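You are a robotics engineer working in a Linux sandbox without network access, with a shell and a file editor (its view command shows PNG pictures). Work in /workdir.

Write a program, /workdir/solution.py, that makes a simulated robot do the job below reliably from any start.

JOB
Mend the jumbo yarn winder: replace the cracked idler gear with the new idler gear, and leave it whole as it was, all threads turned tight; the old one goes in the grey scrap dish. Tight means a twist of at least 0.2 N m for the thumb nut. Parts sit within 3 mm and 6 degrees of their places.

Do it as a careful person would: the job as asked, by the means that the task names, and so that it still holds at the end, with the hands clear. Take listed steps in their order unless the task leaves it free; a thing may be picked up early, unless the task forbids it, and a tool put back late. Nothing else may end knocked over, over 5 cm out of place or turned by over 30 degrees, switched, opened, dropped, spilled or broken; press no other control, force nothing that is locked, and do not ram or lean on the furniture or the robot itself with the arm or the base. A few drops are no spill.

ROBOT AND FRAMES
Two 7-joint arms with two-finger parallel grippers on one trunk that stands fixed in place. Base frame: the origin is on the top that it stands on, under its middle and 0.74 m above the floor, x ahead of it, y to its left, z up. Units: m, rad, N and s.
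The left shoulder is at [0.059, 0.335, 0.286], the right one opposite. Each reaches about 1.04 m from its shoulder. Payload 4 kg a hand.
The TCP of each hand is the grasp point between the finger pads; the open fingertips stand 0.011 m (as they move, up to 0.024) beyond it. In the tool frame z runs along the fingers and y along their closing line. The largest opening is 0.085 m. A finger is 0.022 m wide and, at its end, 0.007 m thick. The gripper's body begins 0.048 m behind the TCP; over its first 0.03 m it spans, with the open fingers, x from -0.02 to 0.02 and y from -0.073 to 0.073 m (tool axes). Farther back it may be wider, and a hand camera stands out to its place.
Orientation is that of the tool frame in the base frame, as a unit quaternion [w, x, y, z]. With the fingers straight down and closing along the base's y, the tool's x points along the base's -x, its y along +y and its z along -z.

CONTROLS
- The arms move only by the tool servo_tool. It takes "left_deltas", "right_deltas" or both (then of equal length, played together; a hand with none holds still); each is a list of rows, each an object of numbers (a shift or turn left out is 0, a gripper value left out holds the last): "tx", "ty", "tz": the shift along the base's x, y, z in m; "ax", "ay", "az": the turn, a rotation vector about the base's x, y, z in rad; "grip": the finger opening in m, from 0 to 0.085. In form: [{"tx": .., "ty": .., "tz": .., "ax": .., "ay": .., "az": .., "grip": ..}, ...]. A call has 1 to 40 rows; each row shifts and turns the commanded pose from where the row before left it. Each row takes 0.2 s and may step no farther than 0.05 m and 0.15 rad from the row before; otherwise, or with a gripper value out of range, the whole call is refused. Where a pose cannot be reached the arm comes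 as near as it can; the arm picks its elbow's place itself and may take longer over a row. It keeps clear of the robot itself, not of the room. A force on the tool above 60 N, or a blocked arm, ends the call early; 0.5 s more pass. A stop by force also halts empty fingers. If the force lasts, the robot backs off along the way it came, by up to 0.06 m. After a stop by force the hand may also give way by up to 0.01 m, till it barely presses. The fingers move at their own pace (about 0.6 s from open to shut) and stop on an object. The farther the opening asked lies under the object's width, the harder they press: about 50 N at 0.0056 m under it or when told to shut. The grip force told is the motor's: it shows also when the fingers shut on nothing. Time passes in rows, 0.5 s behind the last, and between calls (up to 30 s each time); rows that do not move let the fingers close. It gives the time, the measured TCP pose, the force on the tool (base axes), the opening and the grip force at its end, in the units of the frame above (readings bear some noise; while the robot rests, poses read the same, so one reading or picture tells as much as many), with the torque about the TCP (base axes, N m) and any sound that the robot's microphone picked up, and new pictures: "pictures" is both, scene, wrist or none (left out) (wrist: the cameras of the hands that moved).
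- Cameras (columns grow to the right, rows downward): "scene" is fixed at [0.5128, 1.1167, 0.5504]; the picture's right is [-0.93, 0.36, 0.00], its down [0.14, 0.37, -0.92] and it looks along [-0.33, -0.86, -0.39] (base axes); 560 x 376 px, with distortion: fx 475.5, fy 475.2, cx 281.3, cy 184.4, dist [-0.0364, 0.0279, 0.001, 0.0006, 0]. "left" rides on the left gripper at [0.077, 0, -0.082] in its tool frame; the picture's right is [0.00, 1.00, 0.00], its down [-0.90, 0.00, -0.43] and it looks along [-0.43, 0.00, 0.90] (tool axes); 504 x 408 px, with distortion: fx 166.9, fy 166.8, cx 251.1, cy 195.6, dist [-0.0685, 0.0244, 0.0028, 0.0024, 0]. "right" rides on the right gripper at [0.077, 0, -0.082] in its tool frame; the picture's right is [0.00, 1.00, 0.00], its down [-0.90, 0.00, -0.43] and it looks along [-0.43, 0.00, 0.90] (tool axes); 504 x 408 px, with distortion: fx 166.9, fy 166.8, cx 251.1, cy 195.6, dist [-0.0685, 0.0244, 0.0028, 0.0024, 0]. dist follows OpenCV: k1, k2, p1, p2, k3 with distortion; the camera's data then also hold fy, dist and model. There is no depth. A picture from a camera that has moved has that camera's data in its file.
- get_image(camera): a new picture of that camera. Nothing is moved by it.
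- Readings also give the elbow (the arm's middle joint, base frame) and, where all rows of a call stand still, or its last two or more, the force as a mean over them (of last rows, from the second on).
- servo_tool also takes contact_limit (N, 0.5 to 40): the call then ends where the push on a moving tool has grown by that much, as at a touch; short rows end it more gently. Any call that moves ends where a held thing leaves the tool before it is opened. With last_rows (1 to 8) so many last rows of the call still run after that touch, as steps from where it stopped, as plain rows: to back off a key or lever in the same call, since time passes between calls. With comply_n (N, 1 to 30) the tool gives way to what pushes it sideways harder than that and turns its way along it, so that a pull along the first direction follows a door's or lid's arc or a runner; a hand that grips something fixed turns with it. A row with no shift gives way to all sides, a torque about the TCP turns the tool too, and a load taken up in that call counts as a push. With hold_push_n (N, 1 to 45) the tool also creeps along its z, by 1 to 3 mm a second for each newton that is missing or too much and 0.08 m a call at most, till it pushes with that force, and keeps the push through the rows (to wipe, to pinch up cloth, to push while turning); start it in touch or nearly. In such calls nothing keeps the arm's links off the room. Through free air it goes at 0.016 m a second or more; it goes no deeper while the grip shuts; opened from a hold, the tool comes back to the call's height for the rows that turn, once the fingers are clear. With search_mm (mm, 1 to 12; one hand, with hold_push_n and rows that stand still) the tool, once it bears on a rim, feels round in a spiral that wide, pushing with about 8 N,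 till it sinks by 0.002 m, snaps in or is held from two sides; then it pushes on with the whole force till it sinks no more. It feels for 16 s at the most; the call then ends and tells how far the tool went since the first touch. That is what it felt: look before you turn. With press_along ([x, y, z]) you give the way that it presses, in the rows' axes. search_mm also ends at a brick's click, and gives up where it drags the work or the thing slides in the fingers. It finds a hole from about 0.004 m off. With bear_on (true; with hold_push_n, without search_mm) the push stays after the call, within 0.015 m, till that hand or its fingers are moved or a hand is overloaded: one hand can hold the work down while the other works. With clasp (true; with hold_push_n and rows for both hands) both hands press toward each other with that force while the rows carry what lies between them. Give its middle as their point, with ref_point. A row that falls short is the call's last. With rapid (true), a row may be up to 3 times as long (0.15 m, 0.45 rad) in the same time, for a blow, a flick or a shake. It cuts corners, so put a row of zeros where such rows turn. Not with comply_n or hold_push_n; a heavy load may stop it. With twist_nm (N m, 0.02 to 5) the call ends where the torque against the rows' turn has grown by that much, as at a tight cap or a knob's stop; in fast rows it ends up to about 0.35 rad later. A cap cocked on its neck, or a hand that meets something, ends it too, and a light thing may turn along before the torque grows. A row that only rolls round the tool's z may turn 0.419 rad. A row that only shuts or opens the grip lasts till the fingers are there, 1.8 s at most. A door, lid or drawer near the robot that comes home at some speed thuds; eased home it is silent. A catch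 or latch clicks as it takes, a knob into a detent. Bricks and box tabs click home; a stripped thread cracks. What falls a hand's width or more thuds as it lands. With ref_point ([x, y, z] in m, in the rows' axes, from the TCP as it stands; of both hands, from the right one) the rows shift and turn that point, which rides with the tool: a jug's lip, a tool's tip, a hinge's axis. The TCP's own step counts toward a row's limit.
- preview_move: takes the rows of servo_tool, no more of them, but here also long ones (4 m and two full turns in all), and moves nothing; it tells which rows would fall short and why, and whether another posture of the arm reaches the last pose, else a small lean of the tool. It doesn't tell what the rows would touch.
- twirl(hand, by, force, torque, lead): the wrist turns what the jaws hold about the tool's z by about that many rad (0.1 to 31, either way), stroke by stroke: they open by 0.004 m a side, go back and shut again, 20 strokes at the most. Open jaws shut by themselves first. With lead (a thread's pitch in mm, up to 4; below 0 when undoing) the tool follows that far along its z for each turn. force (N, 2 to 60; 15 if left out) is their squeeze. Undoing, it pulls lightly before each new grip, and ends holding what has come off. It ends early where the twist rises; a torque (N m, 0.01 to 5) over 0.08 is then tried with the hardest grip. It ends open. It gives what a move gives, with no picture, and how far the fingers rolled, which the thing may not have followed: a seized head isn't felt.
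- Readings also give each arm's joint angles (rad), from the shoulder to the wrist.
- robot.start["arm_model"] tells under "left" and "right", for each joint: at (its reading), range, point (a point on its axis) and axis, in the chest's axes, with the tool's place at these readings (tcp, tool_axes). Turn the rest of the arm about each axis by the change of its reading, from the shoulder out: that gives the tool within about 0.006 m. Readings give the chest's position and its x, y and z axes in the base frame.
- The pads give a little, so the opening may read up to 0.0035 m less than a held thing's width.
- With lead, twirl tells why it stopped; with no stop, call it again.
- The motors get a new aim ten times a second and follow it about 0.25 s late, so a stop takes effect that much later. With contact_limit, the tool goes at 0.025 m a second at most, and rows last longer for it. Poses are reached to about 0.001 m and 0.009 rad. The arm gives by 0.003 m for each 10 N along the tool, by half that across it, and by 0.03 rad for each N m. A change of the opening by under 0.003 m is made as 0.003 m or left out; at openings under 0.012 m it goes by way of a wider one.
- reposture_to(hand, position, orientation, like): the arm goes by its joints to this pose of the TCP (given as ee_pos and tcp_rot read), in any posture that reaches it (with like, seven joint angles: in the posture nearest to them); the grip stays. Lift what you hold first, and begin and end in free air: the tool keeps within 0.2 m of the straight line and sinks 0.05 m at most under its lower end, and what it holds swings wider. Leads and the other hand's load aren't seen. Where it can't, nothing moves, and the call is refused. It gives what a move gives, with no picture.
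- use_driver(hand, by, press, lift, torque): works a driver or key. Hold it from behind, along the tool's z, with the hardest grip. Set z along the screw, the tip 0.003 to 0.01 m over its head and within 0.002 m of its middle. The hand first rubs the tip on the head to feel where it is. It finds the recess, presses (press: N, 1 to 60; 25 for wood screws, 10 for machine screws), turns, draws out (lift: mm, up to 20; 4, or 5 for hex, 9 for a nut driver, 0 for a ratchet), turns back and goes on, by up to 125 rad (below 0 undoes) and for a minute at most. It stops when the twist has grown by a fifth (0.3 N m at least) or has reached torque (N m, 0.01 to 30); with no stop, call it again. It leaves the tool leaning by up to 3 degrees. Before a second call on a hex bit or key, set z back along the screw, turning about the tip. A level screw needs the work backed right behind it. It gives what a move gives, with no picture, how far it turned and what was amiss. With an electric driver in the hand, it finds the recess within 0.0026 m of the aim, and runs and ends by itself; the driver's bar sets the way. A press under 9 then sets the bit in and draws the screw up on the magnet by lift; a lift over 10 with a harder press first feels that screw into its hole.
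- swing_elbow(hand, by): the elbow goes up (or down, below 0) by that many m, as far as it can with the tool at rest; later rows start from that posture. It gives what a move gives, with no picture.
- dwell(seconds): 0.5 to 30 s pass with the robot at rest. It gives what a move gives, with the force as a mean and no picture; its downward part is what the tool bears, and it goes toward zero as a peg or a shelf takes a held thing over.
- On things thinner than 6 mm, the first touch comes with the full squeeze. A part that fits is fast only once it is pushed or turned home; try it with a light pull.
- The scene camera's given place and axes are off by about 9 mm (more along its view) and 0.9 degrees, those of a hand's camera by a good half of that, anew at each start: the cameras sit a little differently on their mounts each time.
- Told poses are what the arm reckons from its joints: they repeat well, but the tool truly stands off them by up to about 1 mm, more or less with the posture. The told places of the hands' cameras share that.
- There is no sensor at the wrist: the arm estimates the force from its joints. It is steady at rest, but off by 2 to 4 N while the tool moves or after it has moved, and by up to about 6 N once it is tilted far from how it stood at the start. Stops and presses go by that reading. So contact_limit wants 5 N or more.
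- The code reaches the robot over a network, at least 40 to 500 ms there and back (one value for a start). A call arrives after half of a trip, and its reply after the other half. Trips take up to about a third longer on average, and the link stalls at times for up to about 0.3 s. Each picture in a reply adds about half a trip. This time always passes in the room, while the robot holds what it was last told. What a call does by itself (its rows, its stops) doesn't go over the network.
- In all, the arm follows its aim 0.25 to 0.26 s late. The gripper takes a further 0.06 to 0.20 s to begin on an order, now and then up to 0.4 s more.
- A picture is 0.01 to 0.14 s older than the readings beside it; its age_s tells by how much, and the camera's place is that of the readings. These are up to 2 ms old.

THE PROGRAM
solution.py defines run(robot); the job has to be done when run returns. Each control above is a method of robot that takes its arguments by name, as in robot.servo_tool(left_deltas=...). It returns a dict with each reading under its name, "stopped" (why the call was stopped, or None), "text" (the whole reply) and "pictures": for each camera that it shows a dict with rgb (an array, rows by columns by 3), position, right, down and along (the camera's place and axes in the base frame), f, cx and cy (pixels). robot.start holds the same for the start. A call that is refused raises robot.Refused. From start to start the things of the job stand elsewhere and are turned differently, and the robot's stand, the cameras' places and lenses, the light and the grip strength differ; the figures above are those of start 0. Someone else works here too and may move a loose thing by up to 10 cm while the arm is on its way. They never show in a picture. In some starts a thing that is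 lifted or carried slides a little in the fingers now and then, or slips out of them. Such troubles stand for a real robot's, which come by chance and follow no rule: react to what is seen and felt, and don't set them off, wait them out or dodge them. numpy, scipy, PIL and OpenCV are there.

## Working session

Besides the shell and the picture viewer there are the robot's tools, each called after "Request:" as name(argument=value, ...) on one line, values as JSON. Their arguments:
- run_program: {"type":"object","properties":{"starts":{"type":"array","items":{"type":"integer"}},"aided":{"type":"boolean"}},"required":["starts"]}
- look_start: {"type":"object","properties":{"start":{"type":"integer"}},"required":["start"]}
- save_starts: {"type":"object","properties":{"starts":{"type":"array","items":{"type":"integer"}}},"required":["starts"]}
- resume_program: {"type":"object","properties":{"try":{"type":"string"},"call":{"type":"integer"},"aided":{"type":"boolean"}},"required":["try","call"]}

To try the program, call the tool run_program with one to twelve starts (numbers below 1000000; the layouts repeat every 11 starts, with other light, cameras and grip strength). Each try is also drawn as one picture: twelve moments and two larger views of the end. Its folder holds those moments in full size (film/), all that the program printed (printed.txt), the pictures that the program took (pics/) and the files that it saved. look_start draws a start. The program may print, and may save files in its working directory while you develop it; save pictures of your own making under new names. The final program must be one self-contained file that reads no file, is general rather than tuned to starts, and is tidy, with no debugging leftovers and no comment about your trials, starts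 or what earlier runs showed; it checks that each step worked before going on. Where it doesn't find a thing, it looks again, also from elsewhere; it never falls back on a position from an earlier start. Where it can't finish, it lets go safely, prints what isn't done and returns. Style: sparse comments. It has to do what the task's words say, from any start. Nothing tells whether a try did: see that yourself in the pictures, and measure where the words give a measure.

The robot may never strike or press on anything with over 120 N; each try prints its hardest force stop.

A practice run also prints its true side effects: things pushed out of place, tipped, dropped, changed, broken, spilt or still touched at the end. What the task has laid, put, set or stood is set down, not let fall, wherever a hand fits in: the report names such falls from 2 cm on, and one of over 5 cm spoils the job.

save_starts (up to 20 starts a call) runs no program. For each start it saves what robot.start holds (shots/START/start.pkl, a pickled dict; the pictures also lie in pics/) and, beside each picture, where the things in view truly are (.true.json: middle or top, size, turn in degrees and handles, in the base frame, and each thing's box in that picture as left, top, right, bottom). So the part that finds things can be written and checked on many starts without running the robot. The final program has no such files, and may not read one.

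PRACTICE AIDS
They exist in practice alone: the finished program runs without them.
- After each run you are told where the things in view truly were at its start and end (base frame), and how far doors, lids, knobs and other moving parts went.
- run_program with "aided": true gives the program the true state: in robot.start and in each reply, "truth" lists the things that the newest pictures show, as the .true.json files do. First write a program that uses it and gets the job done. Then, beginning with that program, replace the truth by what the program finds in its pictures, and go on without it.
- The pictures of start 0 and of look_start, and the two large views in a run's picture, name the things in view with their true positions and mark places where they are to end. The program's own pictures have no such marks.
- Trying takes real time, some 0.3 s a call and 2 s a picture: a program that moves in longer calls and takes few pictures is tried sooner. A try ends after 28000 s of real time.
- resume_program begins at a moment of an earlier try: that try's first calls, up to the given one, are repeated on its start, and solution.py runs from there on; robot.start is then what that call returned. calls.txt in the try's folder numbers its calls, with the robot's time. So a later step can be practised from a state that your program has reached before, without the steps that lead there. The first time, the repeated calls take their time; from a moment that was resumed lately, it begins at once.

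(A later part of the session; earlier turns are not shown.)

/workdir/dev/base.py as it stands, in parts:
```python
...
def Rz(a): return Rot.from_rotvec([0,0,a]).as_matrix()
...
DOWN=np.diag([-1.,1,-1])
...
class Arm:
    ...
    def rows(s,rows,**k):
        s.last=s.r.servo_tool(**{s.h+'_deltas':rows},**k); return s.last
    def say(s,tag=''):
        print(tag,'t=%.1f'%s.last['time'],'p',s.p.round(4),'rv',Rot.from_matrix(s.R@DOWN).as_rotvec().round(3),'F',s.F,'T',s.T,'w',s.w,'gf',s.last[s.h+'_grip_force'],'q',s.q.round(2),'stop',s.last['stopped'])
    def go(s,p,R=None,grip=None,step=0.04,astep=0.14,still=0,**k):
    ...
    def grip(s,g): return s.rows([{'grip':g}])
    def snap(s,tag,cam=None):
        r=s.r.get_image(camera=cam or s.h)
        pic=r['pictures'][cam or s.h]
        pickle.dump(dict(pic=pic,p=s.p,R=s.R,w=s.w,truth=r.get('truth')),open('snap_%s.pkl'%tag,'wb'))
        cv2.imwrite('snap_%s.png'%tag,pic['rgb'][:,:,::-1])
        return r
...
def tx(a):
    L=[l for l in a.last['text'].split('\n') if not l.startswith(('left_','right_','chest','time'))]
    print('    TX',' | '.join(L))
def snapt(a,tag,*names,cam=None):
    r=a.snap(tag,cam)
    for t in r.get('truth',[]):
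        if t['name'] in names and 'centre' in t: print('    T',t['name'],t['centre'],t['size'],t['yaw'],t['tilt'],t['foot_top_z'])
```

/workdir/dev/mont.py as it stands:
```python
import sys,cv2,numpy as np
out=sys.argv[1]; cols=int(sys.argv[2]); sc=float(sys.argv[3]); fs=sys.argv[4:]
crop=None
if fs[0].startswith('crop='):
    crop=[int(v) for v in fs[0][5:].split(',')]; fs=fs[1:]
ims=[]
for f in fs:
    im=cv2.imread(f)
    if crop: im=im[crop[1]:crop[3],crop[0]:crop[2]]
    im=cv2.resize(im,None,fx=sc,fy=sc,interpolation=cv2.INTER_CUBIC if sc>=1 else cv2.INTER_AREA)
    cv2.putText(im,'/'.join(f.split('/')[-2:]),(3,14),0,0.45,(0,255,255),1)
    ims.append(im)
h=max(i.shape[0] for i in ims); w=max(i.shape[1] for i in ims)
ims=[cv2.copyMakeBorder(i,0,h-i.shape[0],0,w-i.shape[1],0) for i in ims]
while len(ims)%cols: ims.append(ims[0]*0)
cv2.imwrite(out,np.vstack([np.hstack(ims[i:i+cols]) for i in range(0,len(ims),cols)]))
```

View /tmp/m.png

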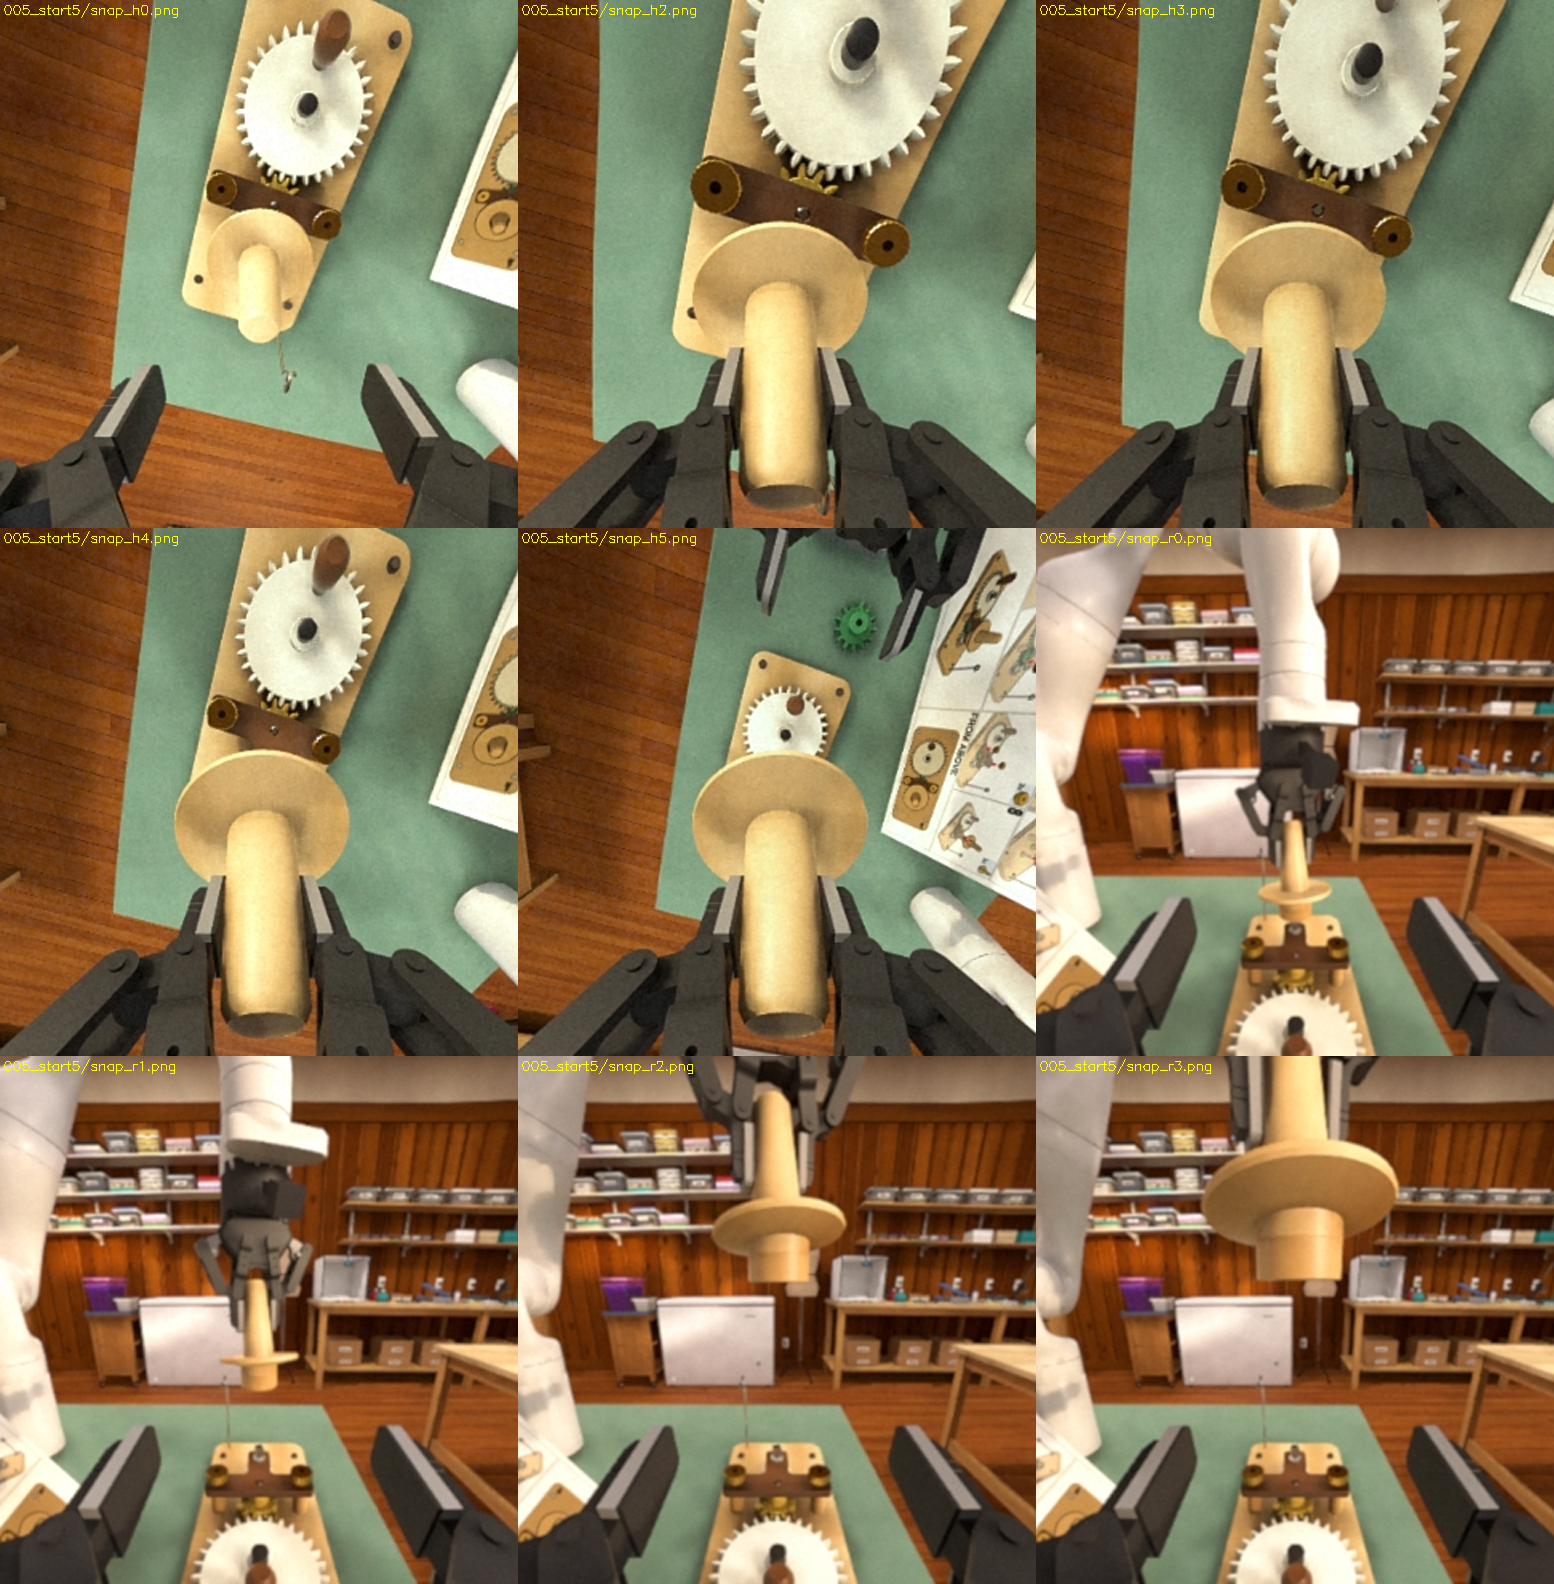

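```bash
cd /workdir; tail -4 runs/005_start5/calls.txt; cat dev/base.py > solution.py; cat >> solution.py <<'EOF'

def run(robot):
    a=Arm(robot,'left'); b=Arm(robot,'right')
    a.go(a.p+[0,-0.02,0.07]); b.last=a.last; b.snap('r4')
    a.go(a.p+[0,-0.03,0.03]); b.last=a.last; b.snap('r5')
    a.go([0.35,0.33,0.3]); a.say()
    a.go([0.35,0.33,0.10]); a.say()
    a.rows([{'tz':-0.005}]*5,contact_limit=6); a.say('touch'); tx(a)
    a.grip(0.06); a.say(); snapt(a,'s0','winding head')
    a.go(a.p+[0,0,0.1]); snapt(a,'s1','winding head')
    S=np.array([0.47,0.2325,0])
    for i,az in enumerate([0,1.57,3.14,4.7]):
        R=Rz(az)@DOWN
        a.go(S+[0,0,0.2],R) if i==0 else None
        if i==0:
            a.go(S+[0,0,0.105]-R@[0.03,0,0],R,grip=0.085)
        else:
            a.go(S+[0,0,0.2]); a.go(S+[0,0,0.2],Rz(az-0.78)@DOWN); a.go(S+[0,0,0.2],R); a.go(S+[0,0,0.105]-R@[0.03,0,0],R)
        a.say(); a.snap('v%d'%i)
    a.go(a.p+[0,0,0.1]); a.say()
    for i in range(6):
        a.rows([{'tx':0.02},{'tx':-0.02}]); a.say()
EOF
```

```text
22 26.8 s get_image
23 27.2 s get_image
24 28.8 s servo_tool
25 29.0 s get_image
```

Request:
resume_program(try="005_start5", call=26, aided=true)

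```text
refused: call: 1 to 25 in that try
```

Request:
resume_program(try="005_start5", call=24, aided=true)

```text
start 5: the program ran to its end; ended at 76 s after 36 calls; force stops 0; side effects: none; picture: runs/006_start5/film.png
truly, at the start (base frame, m): crank wheel middle [0.47, 0.1, 0.054], turned 90.0 degrees; spindle gear middle [0.47, 0.233, 0.05], turned 108.0 degrees; idler gear middle [0.422, -0.06, 0.014], turned 81.0 degrees; gear bridge middle [0.47, 0.211, 0.055], turned 90.0 degrees; winding head middle [0.47, 0.234, 0.125], turned 108.0 degrees; axle cap middle [0.47, 0.1, 0.051], turned 90.0 degrees; thumb nut middle [0.52, 0.187, 0.068], turned 90.0 degrees; thumb nut middle [0.42, 0.187, 0.068], turned 90.0 degrees; cracked idler gear middle [0.468, 0.187, 0.035], turned 90.0 degrees; grey scrap dish top [0.47, -0.19, 0.003], turned 90.0 degrees; winder leaflet middle [0.199, -0.017, 0.133], turned 102.0 degrees; grey scrap dish middle [0.47, -0.19, 0.011], turned 90.0 degrees
truly, at the end (base frame, m): crank wheel middle [0.47, 0.1, 0.054], turned 90.0 degrees; spindle gear middle [0.47, 0.233, 0.05], turned 108.0 degrees; idler gear middle [0.422, -0.06, 0.014], turned 81.0 degrees; gear bridge middle [0.47, 0.211, 0.055], turned 90.0 degrees; winding head middle [0.355, 0.315, 0.062], turned 108.0 degrees; axle cap middle [0.47, 0.1, 0.051], turned 90.0 degrees; thumb nut middle [0.52, 0.187, 0.068], turned 90.0 degrees; thumb nut middle [0.42, 0.187, 0.068], turned 90.0 degrees; cracked idler gear middle [0.468, 0.187, 0.035], turned 90.0 degrees; grey scrap dish top [0.47, -0.19, 0.003], turned 90.0 degrees; grey scrap dish middle [0.47, -0.19, 0.011], turned 90.0 degrees; winder leaflet middle [0.199, -0.017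, 0.133], turned 102.0 degrees
n the row's line, as far along as the tool got
    TX left joints allow a turn about the tool's z of: [3.142, -5.76] | stopped in row 5 (left hand): the force on the tool changed by as much as was asked; the commanded pose now lies on the row's line, as far along as the tool got
 t=39.0 p [0.3502 0.3292 0.0871] rv [ 0.005 -0.005  1.885] F [ 1.9 -1.2 -0.3] T [ 0.22  0.35 -0.04] w 0.0604 gf 0.1 q [-0.24  0.39 -0.3   2.31  0.26  0.48  0.98] stop None
    T winding head [0.355, 0.315, 0.062] [0.092, 0.094, 0.123] 108.0 0 [0.0, 0.123]
    T winding head [0.355, 0.315, 0.062] [0.092, 0.094, 0.123] 108.0 0 [0.0, 0.123]
 t=46.1 p [0.4999 0.2329 0.1043] rv [ 0.002 -0.004 -0.002] F [ 0.5 -1.9 -0.5] T [0.25 0.1  0.04] w 0.0852 gf 0.0 q [-0.22  0.69 -0.68  1.77  0.55  0.87  2.43] stop None
 t=53.2 p [0.4699 0.2626 0.1046] rv [-0.007 -0.002  1.564] F [ 1.3 -0.6 -0.5] T [0.06 0.21 0.08] w 0.0852 gf 0.0 q [-0.09  0.55 -0.35  1.9   0.27  0.73  1.16] stop None
 t=60.4 p [0.4399 0.2324 0.1056] rv [ 3.000e-03 -9.000e-03  3.142e+00] F [ 1.4 -1.4  1.1] T [0.06 0.34 0.13] w 0.0852 gf 0.0 q [ 0.22  0.48 -0.04  1.98  0.04  0.69 -0.29] stop None
 t=67.4 p [0.47   0.2022 0.1041] rv [ 0.007 -0.    -1.585] F [ 1.2 -1.3 -1.8] T [0.22 0.14 0.01] w 0.0852 gf 0.0 q [ 0.49  0.55  0.26  1.87 -0.2   0.75 -1.67] stop None
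 t=69.2 p [0.4701 0.202  0.205 ] rv [ 0.007 -0.002 -1.585] F [ 0.7 -1.1 -0.6] T [0.05 0.11 0.02] w 0.0852 gf 0.0 q [ 0.52  0.39  0.31  1.73 -0.13  1.03 -1.73] stop None
 t=70.4 p [0.4701 0.2026 0.2043] rv [ 0.007 -0.002 -1.585] F [ 0.4 -0.6 -0.9] T [ 0.14 -0.05  0.1 ] w 0.0852 gf 0.0 q [ 0.52  0.39  0.31  1.74 -0.13  1.03 -1.73] stop None
 t=71.6 p [0.4699 0.2024 0.2044] rv [ 0.007 -0.002 -1.585] F [ 1.2 -0.6 -1.8] T [ 0.21  0.12 -0.04] w 0.0852 gf 0.0 q [ 0.52  0.39  0.31  1.74 -0.13  1.03 -1.73] stop None
 t=72.7 p [0.4702 0.2027 0.205 ] rv [ 0.007 -0.002 -1.585] F [ 1.5 -1.4  0.2] T [0.32 0.12 0.06] w 0.0852 gf 0.1 q [ 0.52  0.39  0.31  1.73 -0.13  1.03 -1.73] stop None
 t=73.9 p [0.4702 0.2023 0.2044] rv [ 0.007 -0.002 -1.585] F [ 1.3  0.5 -0.4] T [ 0.01  0.27 -0.04] w 0.0852 gf 0.0 q [ 0.53  0.39  0.31  1.73 -0.13  1.03 -1.73] stop None
 t=75.0 p [0.4703 0.2022 0.2042] rv [ 0.007 -0.002 -1.585] F [ 1.2 -1.  -0.3] T [0.15 0.15 0.09] w 0.0852 gf 0.1 q [ 0.53  0.39  0.31  1.73 -0.13  1.03 -1.73] stop None
 t=76.2 p [0.4699 0.2021 0.2042] rv [ 0.007 -0.002 -1.585] F [ 1.5 -0.8 -0.1] T [0.11 0.26 0.19] w 0.0852 gf 0.0 q [ 0.53  0.39  0.31  1.74 -0.13  1.03 -1.73] stop None
```

```bash
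cd /workdir; head -4 runs/006_start5/printed.txt | cut -c1-320; python3 dev/mont.py /tmp/m.png 2 2.6 crop=100,70,404,260 runs/006_start5/snap_{r4,r5,v0,v1,v2,v3}.png
```

```text
 t=34.1 p [0.3504 0.3304 0.3007] rv [ 0.005 -0.002  1.885] F [-0.4 -1.  -1.8] T [ 0.2  -0.05  0.05] w 0.0325 gf 50.5 q [-0.4  -0.01 -0.39  1.89  0.    1.26  1.26] stop None
 t=36.2 p [0.3492 0.3293 0.0992] rv [ 0.005 -0.005  1.885] F [ 0.5 -0.8 -2.9] T [0.22 0.06 0.07] w 0.0325 gf 50.5 q [-0.26  0.36 -0.32  2.29  0.24  0.52  1.  ] stop None
touch t=37.8 p [0.3501 0.3291 0.0872] rv [ 0.005 -0.005  1.882] F [ 1.5 -1.4  0.1] T [ 0.21  0.35 -0.04] w 0.0325 gf 51.0 q [-0.24  0.39 -0.3   2.31  0.26  0.48  0.98] stop stopped in row 5 (left hand): the force on the tool changed by as much as was asked; the commanded pose now lies on the row's line, as far along as
    TX left joints allow a turn about the tool's z of: [3.142, -5.76] | stopped in row 5 (left hand): the force on the tool changed by as much as was asked; the commanded pose now lies on the row's line, as far along as the tool got
```

View /tmp/m.png

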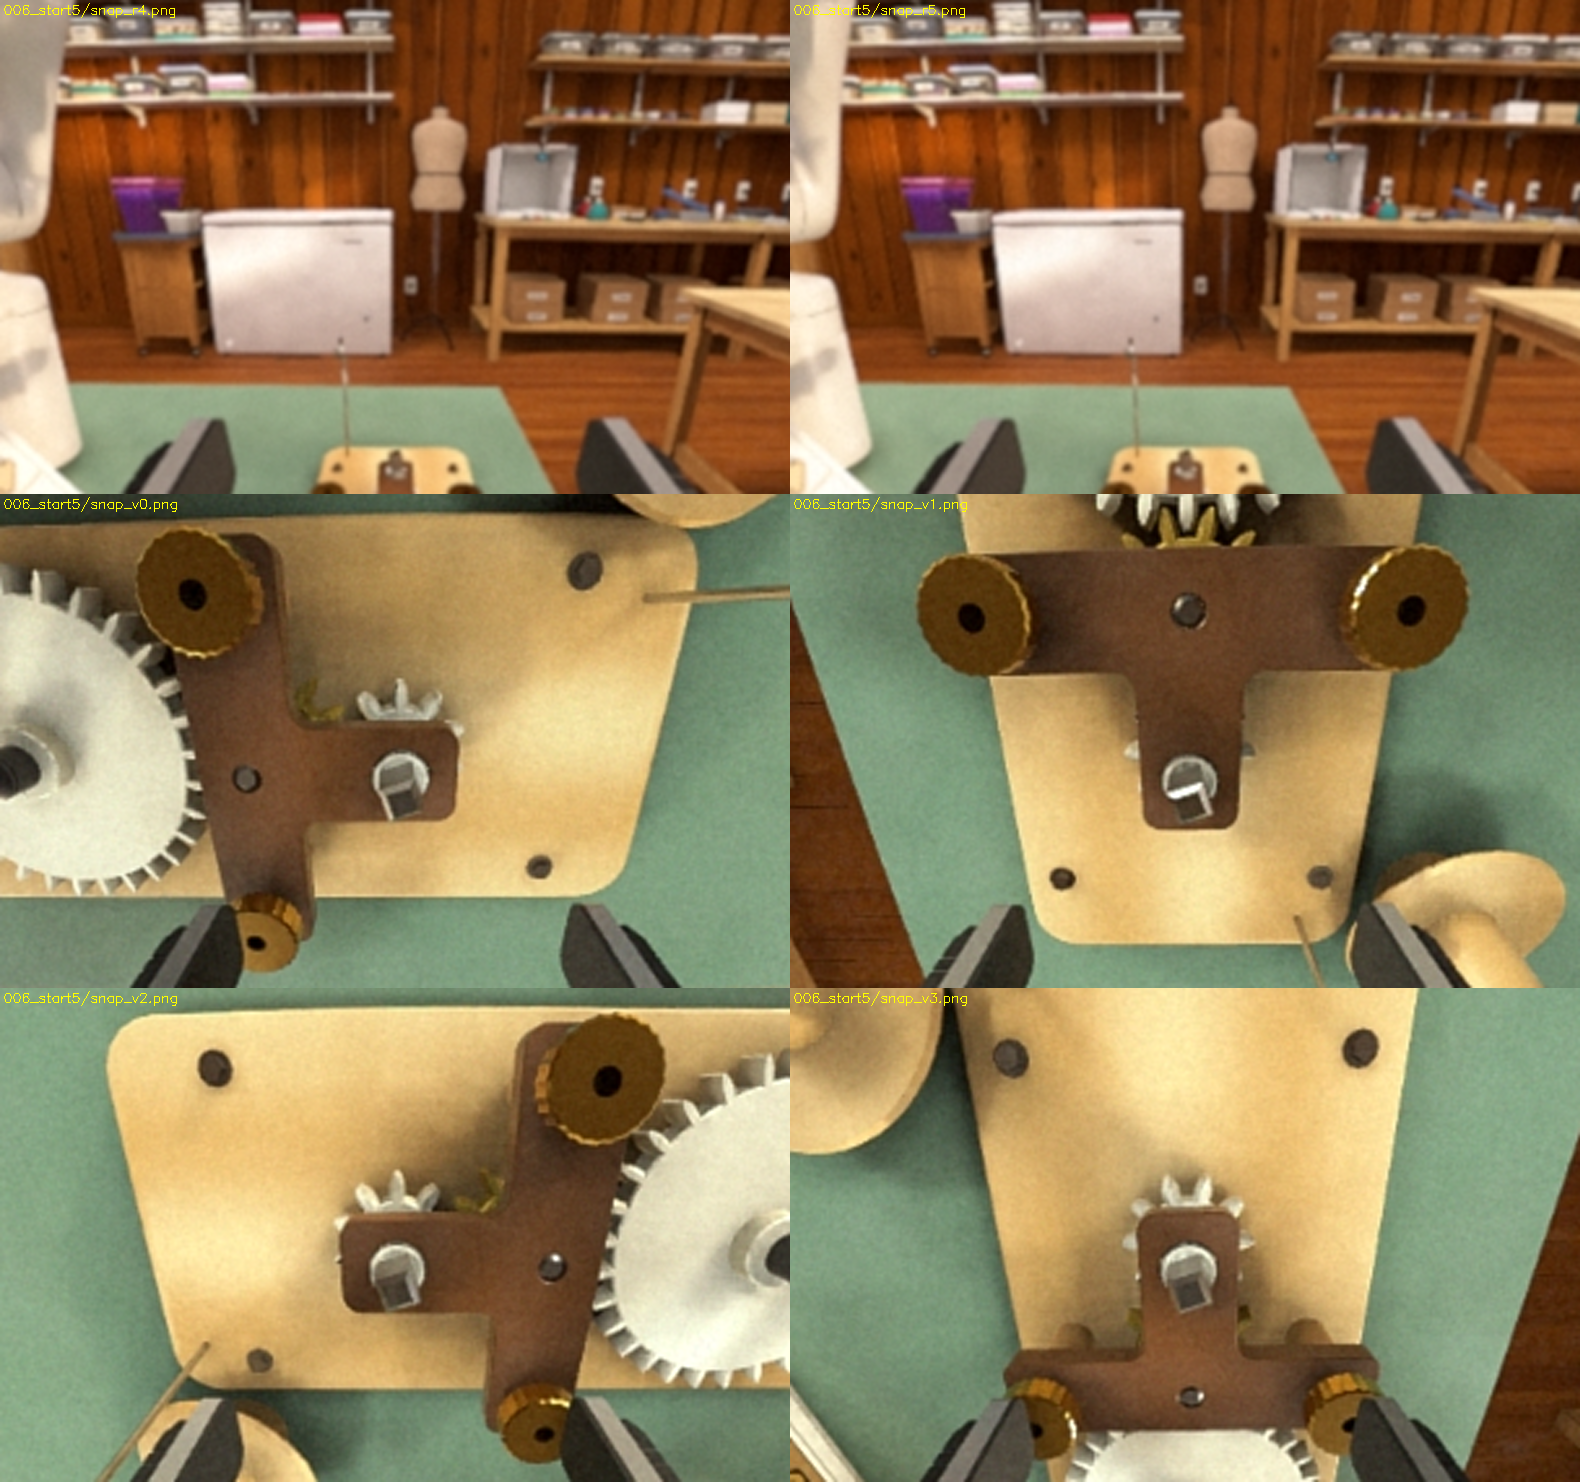

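```bash
cd /workdir; python3 dev/mont.py /tmp/m.png 2 2.6 crop=100,0,404,150 runs/006_start5/snap_{r4,r5}.png; tail -8 runs/006_start5/calls.txt
cat dev/base.py > solution.py; cat >> solution.py <<'EOF'

def run(robot):
    a=Arm(robot,'left'); b=Arm(robot,'right')
    N=np.array([0.52,0.1865,0])
    a.go(N+[0,0,0.2],Rz(3.5)@DOWN);a.go(N+[0,0,0.2],Rz(2.4)@DOWN)
    a.go(N+[0,0,0.085],grip=0.04); a.say(); a.snap('n0')
    a.go(N+[0,0,0.081]); a.say(); a.snap('n1')
    for i in range(10):
        a.last=robot.twirl(hand='left',by=-3.14,lead=-1.0,force=15,torque=1.0); a.say('twirl'); tx(a); snapt(a,'t%d'%i,'thumb nut')
        if a.last['left_grip_force']>5: break
EOF
```

```text
53 67.6 s get_image
54 69.2 s servo_tool
55 70.4 s servo_tool
56 71.6 s servo_tool
57 72.7 s servo_tool
58 73.9 s servo_tool
59 75.0 s servo_tool
60 76.2 s servo_tool
```

View /tmp/m.png

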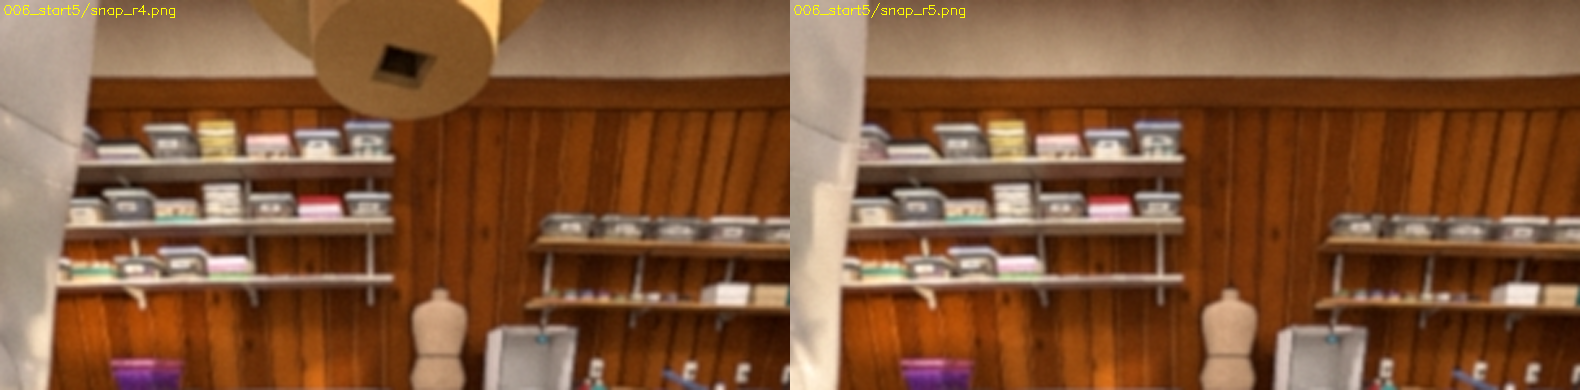

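```bash
cd /workdir; cat dev/base.py > solution.py; cat >> solution.py <<'EOF'

def run(robot):
    a=Arm(robot,'left'); b=Arm(robot,'right')
    a.go([0.47,0.3,0.25],Rz(3.5)@DOWN); a.go([0.33,0.45,0.25],Rz(2.6)@DOWN)
    a.go([0.33,0.45,0.04])
    for w in (0.085,0.06,0.04,0.027,0.018,0.0):
        a.grip(w)
        a.rows([{'tz':-0.002}]*20,contact_limit=6); a.say('touch'); 
        a.go([0.33,0.45,0.032])
    a.go([0.33,0.45,0.22]); 
    N=np.array([0.52,0.1865,0])
    a.go(N+[0,0,0.22],Rz(2.4)@DOWN,grip=0.04)
    a.go(N+[0,0,0.087]); a.say(); a.snap('n0')
    for i in range(10):
        a.last=robot.twirl(hand='left',by=-3.14,lead=-1.0,force=15,torque=1.0); a.say('twirl'); tx(a); snapt(a,'t%d'%i,'thumb nut')
        if a.last['left_grip_force']>5: break
EOF
```

```text
(no output)
```

Request:
resume_program(try="006_start5", call=54, aided=true)

```text
start 5: the program ran to its end; ended at 316 s after 45 calls; force stops 0; side effects: none; picture: runs/007_start5/film.png
truly, at the start (base frame, m): crank wheel middle [0.47, 0.1, 0.054], turned 90.0 degrees; spindle gear middle [0.47, 0.233, 0.05], turned 108.0 degrees; idler gear middle [0.422, -0.06, 0.014], turned 81.0 degrees; gear bridge middle [0.47, 0.211, 0.055], turned 90.0 degrees; winding head middle [0.47, 0.234, 0.125], turned 108.0 degrees; axle cap middle [0.47, 0.1, 0.051], turned 90.0 degrees; thumb nut middle [0.52, 0.187, 0.068], turned 90.0 degrees; thumb nut middle [0.42, 0.187, 0.068], turned 90.0 degrees; cracked idler gear middle [0.468, 0.187, 0.035], turned 90.0 degrees; grey scrap dish top [0.47, -0.19, 0.003], turned 90.0 degrees; winder leaflet middle [0.199, -0.017, 0.133], turned 102.0 degrees; grey scrap dish middle [0.47, -0.19, 0.011], turned 90.0 degrees
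truly, at the end (base frame, m): crank wheel middle [0.47, 0.1, 0.054], turned 90.0 degrees; spindle gear middle [0.47, 0.233, 0.05], turned 108.0 degrees; idler gear middle [0.422, -0.06, 0.014], turned 81.0 degrees; gear bridge middle [0.47, 0.211, 0.055], turned 90.0 degrees; winding head middle [0.355, 0.315, 0.062], turned 108.0 degrees; axle cap middle [0.47, 0.1, 0.051], turned 90.0 degrees; thumb nut middle [0.52, 0.187, 0.073], turned 92.0 degrees; thumb nut middle [0.42, 0.187, 0.068], turned 90.0 degrees; cracked idler gear middle [0.468, 0.187, 0.035], turned 90.0 degrees; grey scrap dish top [0.47, -0.19, 0.003], turned 90.0 degrees; grey scrap dish middle [0.47, -0.19, 0.011], turned 90.0 degrees; winder leaflet middle [0.199, -0.017, 0.133], turned 102.0 degrees
-2.2 ] stop None
    TX fingers rolled: -3.142 | strokes: 2
    T thumb nut [0.52, 0.187, 0.07] [0.027, 0.027, 0.016] 91.0 0 [0.062, 0.078]
    T thumb nut [0.42, 0.187, 0.068] [0.027, 0.027, 0.016] 90.0 0 [0.06, 0.076]
twirl t=208.7 p [0.5197 0.1866 0.0908] rv [ 0.008 -0.006 -0.732] F [ 1.4  1.7 -1.7] T [-0.3   0.13  0.02] w 0.0396 gf 0.0 q [ 0.75  0.74  0.71  1.72 -0.58  0.9  -2.21] stop None
    TX fingers rolled: -3.142 | strokes: 2
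    T thumb nut [0.52, 0.187, 0.07] [0.027, 0.027, 0.016] -89.0 0 [0.062, 0.078]
    T thumb nut [0.42, 0.187, 0.068] [0.027, 0.027, 0.016] 90.0 0 [0.06, 0.076]
twirl t=229.7 p [0.5197 0.1864 0.0918] rv [ 0.01  -0.006 -0.732] F [ 0.9 -1.5 -1.8] T [0.17 0.13 0.07] w 0.0396 gf 0.0 q [ 0.74  0.73  0.7   1.71 -0.57  0.91 -2.22] stop None
    TX fingers rolled: -3.142 | strokes: 2
    T thumb nut [0.52, 0.187, 0.071] [0.027, 0.027, 0.016] 92.0 0 [0.063, 0.079]
    T thumb nut [0.42, 0.187, 0.068] [0.027, 0.027, 0.016] 90.0 0 [0.06, 0.076]
twirl t=251.1 p [0.5199 0.1865 0.0924] rv [ 0.01   0.    -0.724] F [0.2 0.8 0. ] T [-0.15 -0.03  0.21] w 0.0396 gf 0.1 q [ 0.74  0.73  0.7   1.7  -0.56  0.91 -2.24] stop None
    TX fingers rolled: -3.142 | strokes: 2
    T thumb nut [0.52, 0.187, 0.071] [0.027, 0.027, 0.016] -88.0 0 [0.063, 0.079]
    T thumb nut [0.42, 0.187, 0.068] [0.027, 0.027, 0.016] 90.0 0 [0.06, 0.076]
twirl t=272.2 p [0.5199 0.1864 0.0942] rv [ 0.008  0.006 -0.722] F [ 1.5 -1.  -1. ] T [0.13 0.26 0.19] w 0.0396 gf 0.0 q [ 0.74  0.73  0.69  1.7  -0.55  0.92 -2.24] stop None
    TX fingers rolled: -3.142 | strokes: 2
    T thumb nut [0.52, 0.187, 0.072] [0.027, 0.027, 0.016] 92.0 0 [0.064, 0.08]
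    T thumb nut [0.42, 0.187, 0.068] [0.027, 0.027, 0.016] 90.0 0 [0.06, 0.076]
twirl t=293.6 p [0.5199 0.1869 0.0949] rv [ 0.     0.01  -0.724] F [ 0.4 -1.8 -2.2] T [ 0.15 -0.03  0.09] w 0.0396 gf 0.2 q [ 0.72  0.73  0.68  1.69 -0.55  0.93 -2.24] stop None
    TX fingers rolled: -3.142 | strokes: 2
    T thumb nut [0.52, 0.187, 0.072] [0.027, 0.027, 0.016] -88.0 0 [0.064, 0.08]
    T thumb nut [0.42, 0.187, 0.068] [0.027, 0.027, 0.016] 90.0 0 [0.06, 0.076]
twirl t=315.3 p [0.5204 0.1864 0.0963] rv [-0.004  0.01  -0.726] F [ 1.9 -1.5 -1.3] T [0.12 0.27 0.05] w 0.0396 gf 0.1 q [ 0.72  0.73  0.68  1.69 -0.55  0.94 -2.24] stop None
    TX fingers rolled: -3.142 | strokes: 2
    T thumb nut [0.52, 0.187, 0.073] [0.027, 0.027, 0.016] 92.0 0 [0.065, 0.081]
    T thumb nut [0.42, 0.187, 0.068] [0.027, 0.027, 0.016] 90.0 0 [0.06, 0.076]
```

```bash
cd /workdir; cat $(ls -d runs/* | tail -1)/printed.txt | cut -c1-330
```

```text
touch t=81.3 p [0.3301 0.4497 0.0109] rv [ 0.    -0.005  2.603] F [-0.2 -0.7  0.5] T [ 0.16 -0.07  0.19] w 0.0852 gf 0.3 q [-0.38  0.61  0.05  2.36 -0.16  0.17  1.12] stop stopped in row 18 (left hand): the force on the tool changed by as much as was asked; the commanded pose now lies on the row's line, as far along as the tool 
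touch t=85.9 p [0.3301 0.4502 0.0191] rv [ 0.    -0.005  2.603] F [ 1.4 -0.9  0.6] T [0.16 0.3  0.17] w 0.0604 gf 0.3 q [-0.38  0.58  0.06  2.36 -0.16  0.2   1.12] stop stopped in row 8 (left hand): the force on the tool changed by as much as was asked; the commanded pose now lies on the row's line, as far along as the tool got
touch t=90.1 p [0.3299 0.4499 0.0226] rv [-0.003 -0.005  2.603] F [-0.3 -0.4  0.5] T [0.07 0.03 0.14] w 0.0405 gf 0.0 q [-0.37  0.57  0.06  2.36 -0.15  0.21  1.11] stop stopped in row 7 (left hand): the force on the tool changed by as much as was asked; the commanded pose now lies on the row's line, as far along as the tool got
touch t=94.1 p [0.3301 0.4502 0.024 ] rv [-0.003 -0.005  2.603] F [1.9 0.7 0.8] T [-0.05  0.28  0.2 ] w 0.0272 gf 0.1 q [-0.37  0.57  0.06  2.36 -0.15  0.22  1.11] stop stopped in row 6 (left hand): the force on the tool changed by as much as was asked; the commanded pose now lies on the row's line, as far along as the tool got
touch t=98.1 p [0.3294 0.45   0.0244] rv [-0.003 -0.005  2.603] F [ 0.  -0.9  0.2] T [0.27 0.04 0.16] w 0.0184 gf 0.1 q [-0.37  0.56  0.06  2.36 -0.14  0.22  1.1 ] stop stopped in row 6 (left hand): the force on the tool changed by as much as was asked; the commanded pose now lies on the row's line, as far along as the tool got
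touch t=102.2 p [0.3302 0.4507 0.0241] rv [-0.003 -0.005  2.601] F [0.6 1.2 1.1] T [-0.13  0.07  0.19] w 0.0 gf 37.1 q [-0.37  0.57  0.06  2.36 -0.14  0.22  1.1 ] stop stopped in row 6 (left hand): the force on the tool changed by as much as was asked; the commanded pose now lies on the row's line, as far along as the tool got
 t=110.5 p [0.5207 0.1854 0.0867] rv [0.008 0.    2.401] F [ 1.6 -1.  -0.5] T [0.08 0.36 0.14] w 0.0399 gf 0.1 q [ 0.26  0.67 -0.06  1.68  0.05  0.8   0.4 ] stop None
twirl t=122.9 p [0.5192 0.1873 0.0873] rv [ 0.     0.002 -0.741] F [ 2.5 -0.3 -1.7] T [ 0.08  0.45 -0.1 ] w 0.0393 gf 0.1 q [ 0.77  0.76  0.77  1.71 -0.64  0.94 -2.15] stop None
    TX fingers rolled: -3.142 | strokes: 2
    T thumb nut [0.52, 0.187, 0.068] [0.027, 0.027, 0.016] -89.0 0 [0.06, 0.076]
    T thumb nut [0.42, 0.187, 0.068] [0.027, 0.027, 0.016] 90.0 0 [0.06, 0.076]
twirl t=144.4 p [0.5202 0.1865 0.0877] rv [-0.002 -0.002 -0.741] F [ 1.6  0.4 -0.9] T [-0.12  0.16  0.  ] w 0.0393 gf 0.0 q [ 0.76  0.75  0.74  1.71 -0.62  0.92 -2.17] stop None
    TX fingers rolled: -3.142 | strokes: 2
    T thumb nut [0.52, 0.187, 0.069] [0.027, 0.027, 0.016] 90.0 0 [0.061, 0.077]
    T thumb nut [0.42, 0.187, 0.068] [0.027, 0.027, 0.016] 90.0 0 [0.06, 0.076]
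twirl t=166.2 p [0.5199 0.1867 0.089 ] rv [ 0.004 -0.006 -0.741] F [ 2.4  0.1 -0.5] T [-0.02  0.35  0.14] w 0.0393 gf 0.0 q [ 0.75  0.74  0.72  1.72 -0.6   0.91 -2.18] stop None
    TX fingers rolled: -3.142 | strokes: 2
    T thumb nut [0.52, 0.187, 0.069] [0.027, 0.027, 0.016] -90.0 0 [0.061, 0.077]
    T thumb nut [0.42, 0.187, 0.068] [0.027, 0.027, 0.016] 90.0 0 [0.06, 0.076]
twirl t=187.6 p [0.5198 0.1866 0.0897] rv [ 0.008 -0.008 -0.735] F [ 1.6 -1.7 -2.5] T [0.23 0.11 0.05] w 0.0396 gf 0.1 q [ 0.75  0.74  0.71  1.72 -0.59  0.9  -2.2 ] stop None
    TX fingers rolled: -3.142 | strokes: 2
    T thumb nut [0.52, 0.187, 0.07] [0.027, 0.027, 0.016] 91.0 0 [0.062, 0.078]
    T thumb nut [0.42, 0.187, 0.068] [0.027, 0.027, 0.016] 90.0 0 [0.06, 0.076]
twirl t=208.7 p [0.5197 0.1866 0.0908] rv [ 0.008 -0.006 -0.732] F [ 1.4  1.7 -1.7] T [-0.3   0.13  0.02] w 0.0396 gf 0.0 q [ 0.75  0.74  0.71  1.72 -0.58  0.9  -2.21] stop None
    TX fingers rolled: -3.142 | strokes: 2
    T thumb nut [0.52, 0.187, 0.07] [0.027, 0.027, 0.016] -89.0 0 [0.062, 0.078]
    T thumb nut [0.42, 0.187, 0.068] [0.027, 0.027, 0.016] 90.0 0 [0.06, 0.076]
twirl t=229.7 p [0.5197 0.1864 0.0918] rv [ 0.01  -0.006 -0.732] F [ 0.9 -1.5 -1.8] T [0.17 0.13 0.07] w 0.0396 gf 0.0 q [ 0.74  0.73  0.7   1.71 -0.57  0.91 -2.22] stop None
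    TX fingers rolled: -3.142 | strokes: 2
    T thumb nut [0.52, 0.187, 0.071] [0.027, 0.027, 0.016] 92.0 0 [0.063, 0.079]
    T thumb nut [0.42, 0.187, 0.068] [0.027, 0.027, 0.016] 90.0 0 [0.06, 0.076]
twirl t=251.1 p [0.5199 0.1865 0.0924] rv [ 0.01   0.    -0.724] F [0.2 0.8 0. ] T [-0.15 -0.03  0.21] w 0.0396 gf 0.1 q [ 0.74  0.73  0.7   1.7  -0.56  0.91 -2.24] stop None
    TX fingers rolled: -3.142 | strokes: 2
    T thumb nut [0.52, 0.187, 0.071] [0.027, 0.027, 0.016] -88.0 0 [0.063, 0.079]
    T thumb nut [0.42, 0.187, 0.068] [0.027, 0.027, 0.016] 90.0 0 [0.06, 0.076]
twirl t=272.2 p [0.5199 0.1864 0.0942] rv [ 0.008  0.006 -0.722] F [ 1.5 -1.  -1. ] T [0.13 0.26 0.19] w 0.0396 gf 0.0 q [ 0.74  0.73  0.69  1.7  -0.55  0.92 -2.24] stop None
    TX fingers rolled: -3.142 | strokes: 2
    T thumb nut [0.52, 0.187, 0.072] [0.027, 0.027, 0.016] 92.0 0 [0.064, 0.08]
    T thumb nut [0.42, 0.187, 0.068] [0.027, 0.027, 0.016] 90.0 0 [0.06, 0.076]
twirl t=293.6 p [0.5199 0.1869 0.0949] rv [ 0.     0.01  -0.724] F [ 0.4 -1.8 -2.2] T [ 0.15 -0.03  0.09] w 0.0396 gf 0.2 q [ 0.72  0.73  0.68  1.69 -0.55  0.93 -2.24] stop None
    TX fingers rolled: -3.142 | strokes: 2
    T thumb nut [0.52, 0.187, 0.072] [0.027, 0.027, 0.016] -88.0 0 [0.064, 0.08]
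    T thumb nut [0.42, 0.187, 0.068] [0.027, 0.027, 0.016] 90.0 0 [0.06, 0.076]
twirl t=315.3 p [0.5204 0.1864 0.0963] rv [-0.004  0.01  -0.726] F [ 1.9 -1.5 -1.3] T [0.12 0.27 0.05] w 0.0396 gf 0.1 q [ 0.72  0.73  0.68  1.69 -0.55  0.94 -2.24] stop None
    TX fingers rolled: -3.142 | strokes: 2
    T thumb nut [0.52, 0.187, 0.073] [0.027, 0.027, 0.016] 92.0 0 [0.065, 0.081]
    T thumb nut [0.42, 0.187, 0.068] [0.027, 0.027, 0.016] 90.0 0 [0.06, 0.076]
```

```bash
cd /workdir; tail -2 runs/007_start5/calls.txt; cat dev/base.py > solution.py; cat >> solution.py <<'EOF'

def run(robot):
    a=Arm(robot,'left'); b=Arm(robot,'right')
    a.go(a.p+[0,0,-0.004])
    for i in range(3):
        t=time.time()
        a.last=robot.twirl(hand='left',by=-31,lead=-1.0,force=15,torque=1.0); a.say('twirl'); tx(a); print(time.time()-t);snapt(a,'t%d'%i,'thumb nut')
        if a.last['left_grip_force']>5: break
    a.go(a.p+[0,0,0.03]); snapt(a,'u','thumb nut')
    b.last=a.last; b.snap('r')
EOF
```

```text
98 315.3 s twirl
99 315.6 s get_image
```

Request:
resume_program(try="007_start5", call=98, aided=true)

```text
start 5: the program ran to its end; ended at 549 s after 10 calls; force stops 0; side effects: none; picture: runs/008_start5/film.png
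truly, at the start (base frame, m): crank wheel middle [0.47, 0.1, 0.054], turned 90.0 degrees; spindle gear middle [0.47, 0.233, 0.05], turned 108.0 degrees; idler gear middle [0.422, -0.06, 0.014], turned 81.0 degrees; gear bridge middle [0.47, 0.211, 0.055], turned 90.0 degrees; winding head middle [0.47, 0.234, 0.125], turned 108.0 degrees; axle cap middle [0.47, 0.1, 0.051], turned 90.0 degrees; thumb nut middle [0.52, 0.187, 0.068], turned 90.0 degrees; thumb nut middle [0.42, 0.187, 0.068], turned 90.0 degrees; cracked idler gear middle [0.468, 0.187, 0.035], turned 90.0 degrees; grey scrap dish top [0.47, -0.19, 0.003], turned 90.0 degrees; winder leaflet middle [0.199, -0.017, 0.133], turned 102.0 degrees; grey scrap dish middle [0.47, -0.19, 0.011], turned 90.0 degrees
truly, at the end (base frame, m): crank wheel middle [0.47, 0.1, 0.054], turned 90.0 degrees; spindle gear middle [0.47, 0.233, 0.05], turned 108.0 degrees; idler gear middle [0.422, -0.06, 0.014], turned 81.0 degrees; gear bridge middle [0.47, 0.211, 0.055], turned 90.0 degrees; winding head middle [0.355, 0.315, 0.062], turned 108.0 degrees; axle cap middle [0.47, 0.1, 0.051], turned 90.0 degrees; thumb nut middle [0.52, 0.187, 0.074], turned 145.0 degrees; thumb nut middle [0.42, 0.187, 0.068], turned 90.0 degrees; cracked idler gear middle [0.468, 0.187, 0.035], turned 90.0 degrees; grey scrap dish top [0.47, -0.19, 0.003], turned 90.0 degrees; grey scrap dish middle [0.47, -0.19, 0.011], turned 90.0 degrees; winder leaflet middle [0.199, -0.017, 0.133], turned 102.0 degrees
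twirl t=390.2 p [0.5202 0.1873 0.0947] rv [-0.011 -0.002 -1.623] F [ 2.3  0.  -1.7] T [-0.2   0.27  0.26] w 0.0396 gf 0.1 q [ 0.6   0.68  0.48  1.69 -0.4   0.87 -1.46] stop None
    TX fingers rolled: -8.535 | strokes: 6
61.75386905670166
    T thumb nut [0.52, 0.187, 0.074] [0.027, 0.027, 0.016] 145.0 0 [0.066, 0.082]
    T thumb nut [0.42, 0.187, 0.068] [0.027, 0.027, 0.016] 90.0 0 [0.06, 0.076]
twirl t=466.3 p [0.52   0.1871 0.0958] rv [-0.012 -0.012 -1.948] F [ 3.  -0.4 -1.5] T [0.04 0.37 0.04] w 0.0408 gf 0.1 q [ 0.52  0.66  0.36  1.69 -0.31  0.84 -1.22] stop None
    TX fingers rolled: -5.986 | strokes: 9
59.77810215950012
    T thumb nut [0.52, 0.187, 0.074] [0.027, 0.027, 0.016] 145.0 0 [0.066, 0.082]
    T thumb nut [0.42, 0.187, 0.068] [0.027, 0.027, 0.016] 90.0 0 [0.06, 0.076]
twirl t=546.2 p [0.5201 0.1874 0.0978] rv [-0.002 -0.007 -1.89 ] F [ 1.8 -0.8 -0.5] T [0.08 0.13 0.18] w 0.0405 gf 0.0 q [ 0.53  0.66  0.36  1.7  -0.3   0.84 -1.28] stop None
    TX fingers rolled: -6.353 | strokes: 9
63.75215530395508
    T thumb nut [0.52, 0.187, 0.074] [0.027, 0.027, 0.016] 145.0 0 [0.066, 0.082]
    T thumb nut [0.42, 0.187, 0.068] [0.027, 0.027, 0.016] 90.0 0 [0.06, 0.076]
    T thumb nut [0.52, 0.187, 0.074] [0.027, 0.027, 0.016] 145.0 0 [0.066, 0.082]
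    T thumb nut [0.42, 0.187, 0.068] [0.027, 0.027, 0.016] 90.0 0 [0.06, 0.076]
```

```bash
cd /workdir; python3 dev/mont.py /tmp/m.png 3 2.6 crop=150,130,350,320 runs/007_start5/snap_{n0,t9}.png runs/008_start5/snap_{t0,t2,u,r}.png; cat runs/008_start5/calls.txt | tail -12
```

```text
97 293.9 s get_image
98 315.3 s twirl
99 316.3 s servo_tool
100 390.2 s twirl
101 390.5 s get_image
102 466.3 s twirl
103 466.6 s get_image
104 546.2 s twirl
105 546.5 s get_image
106 547.7 s servo_tool
107 547.9 s get_image
108 548.3 s get_image
```

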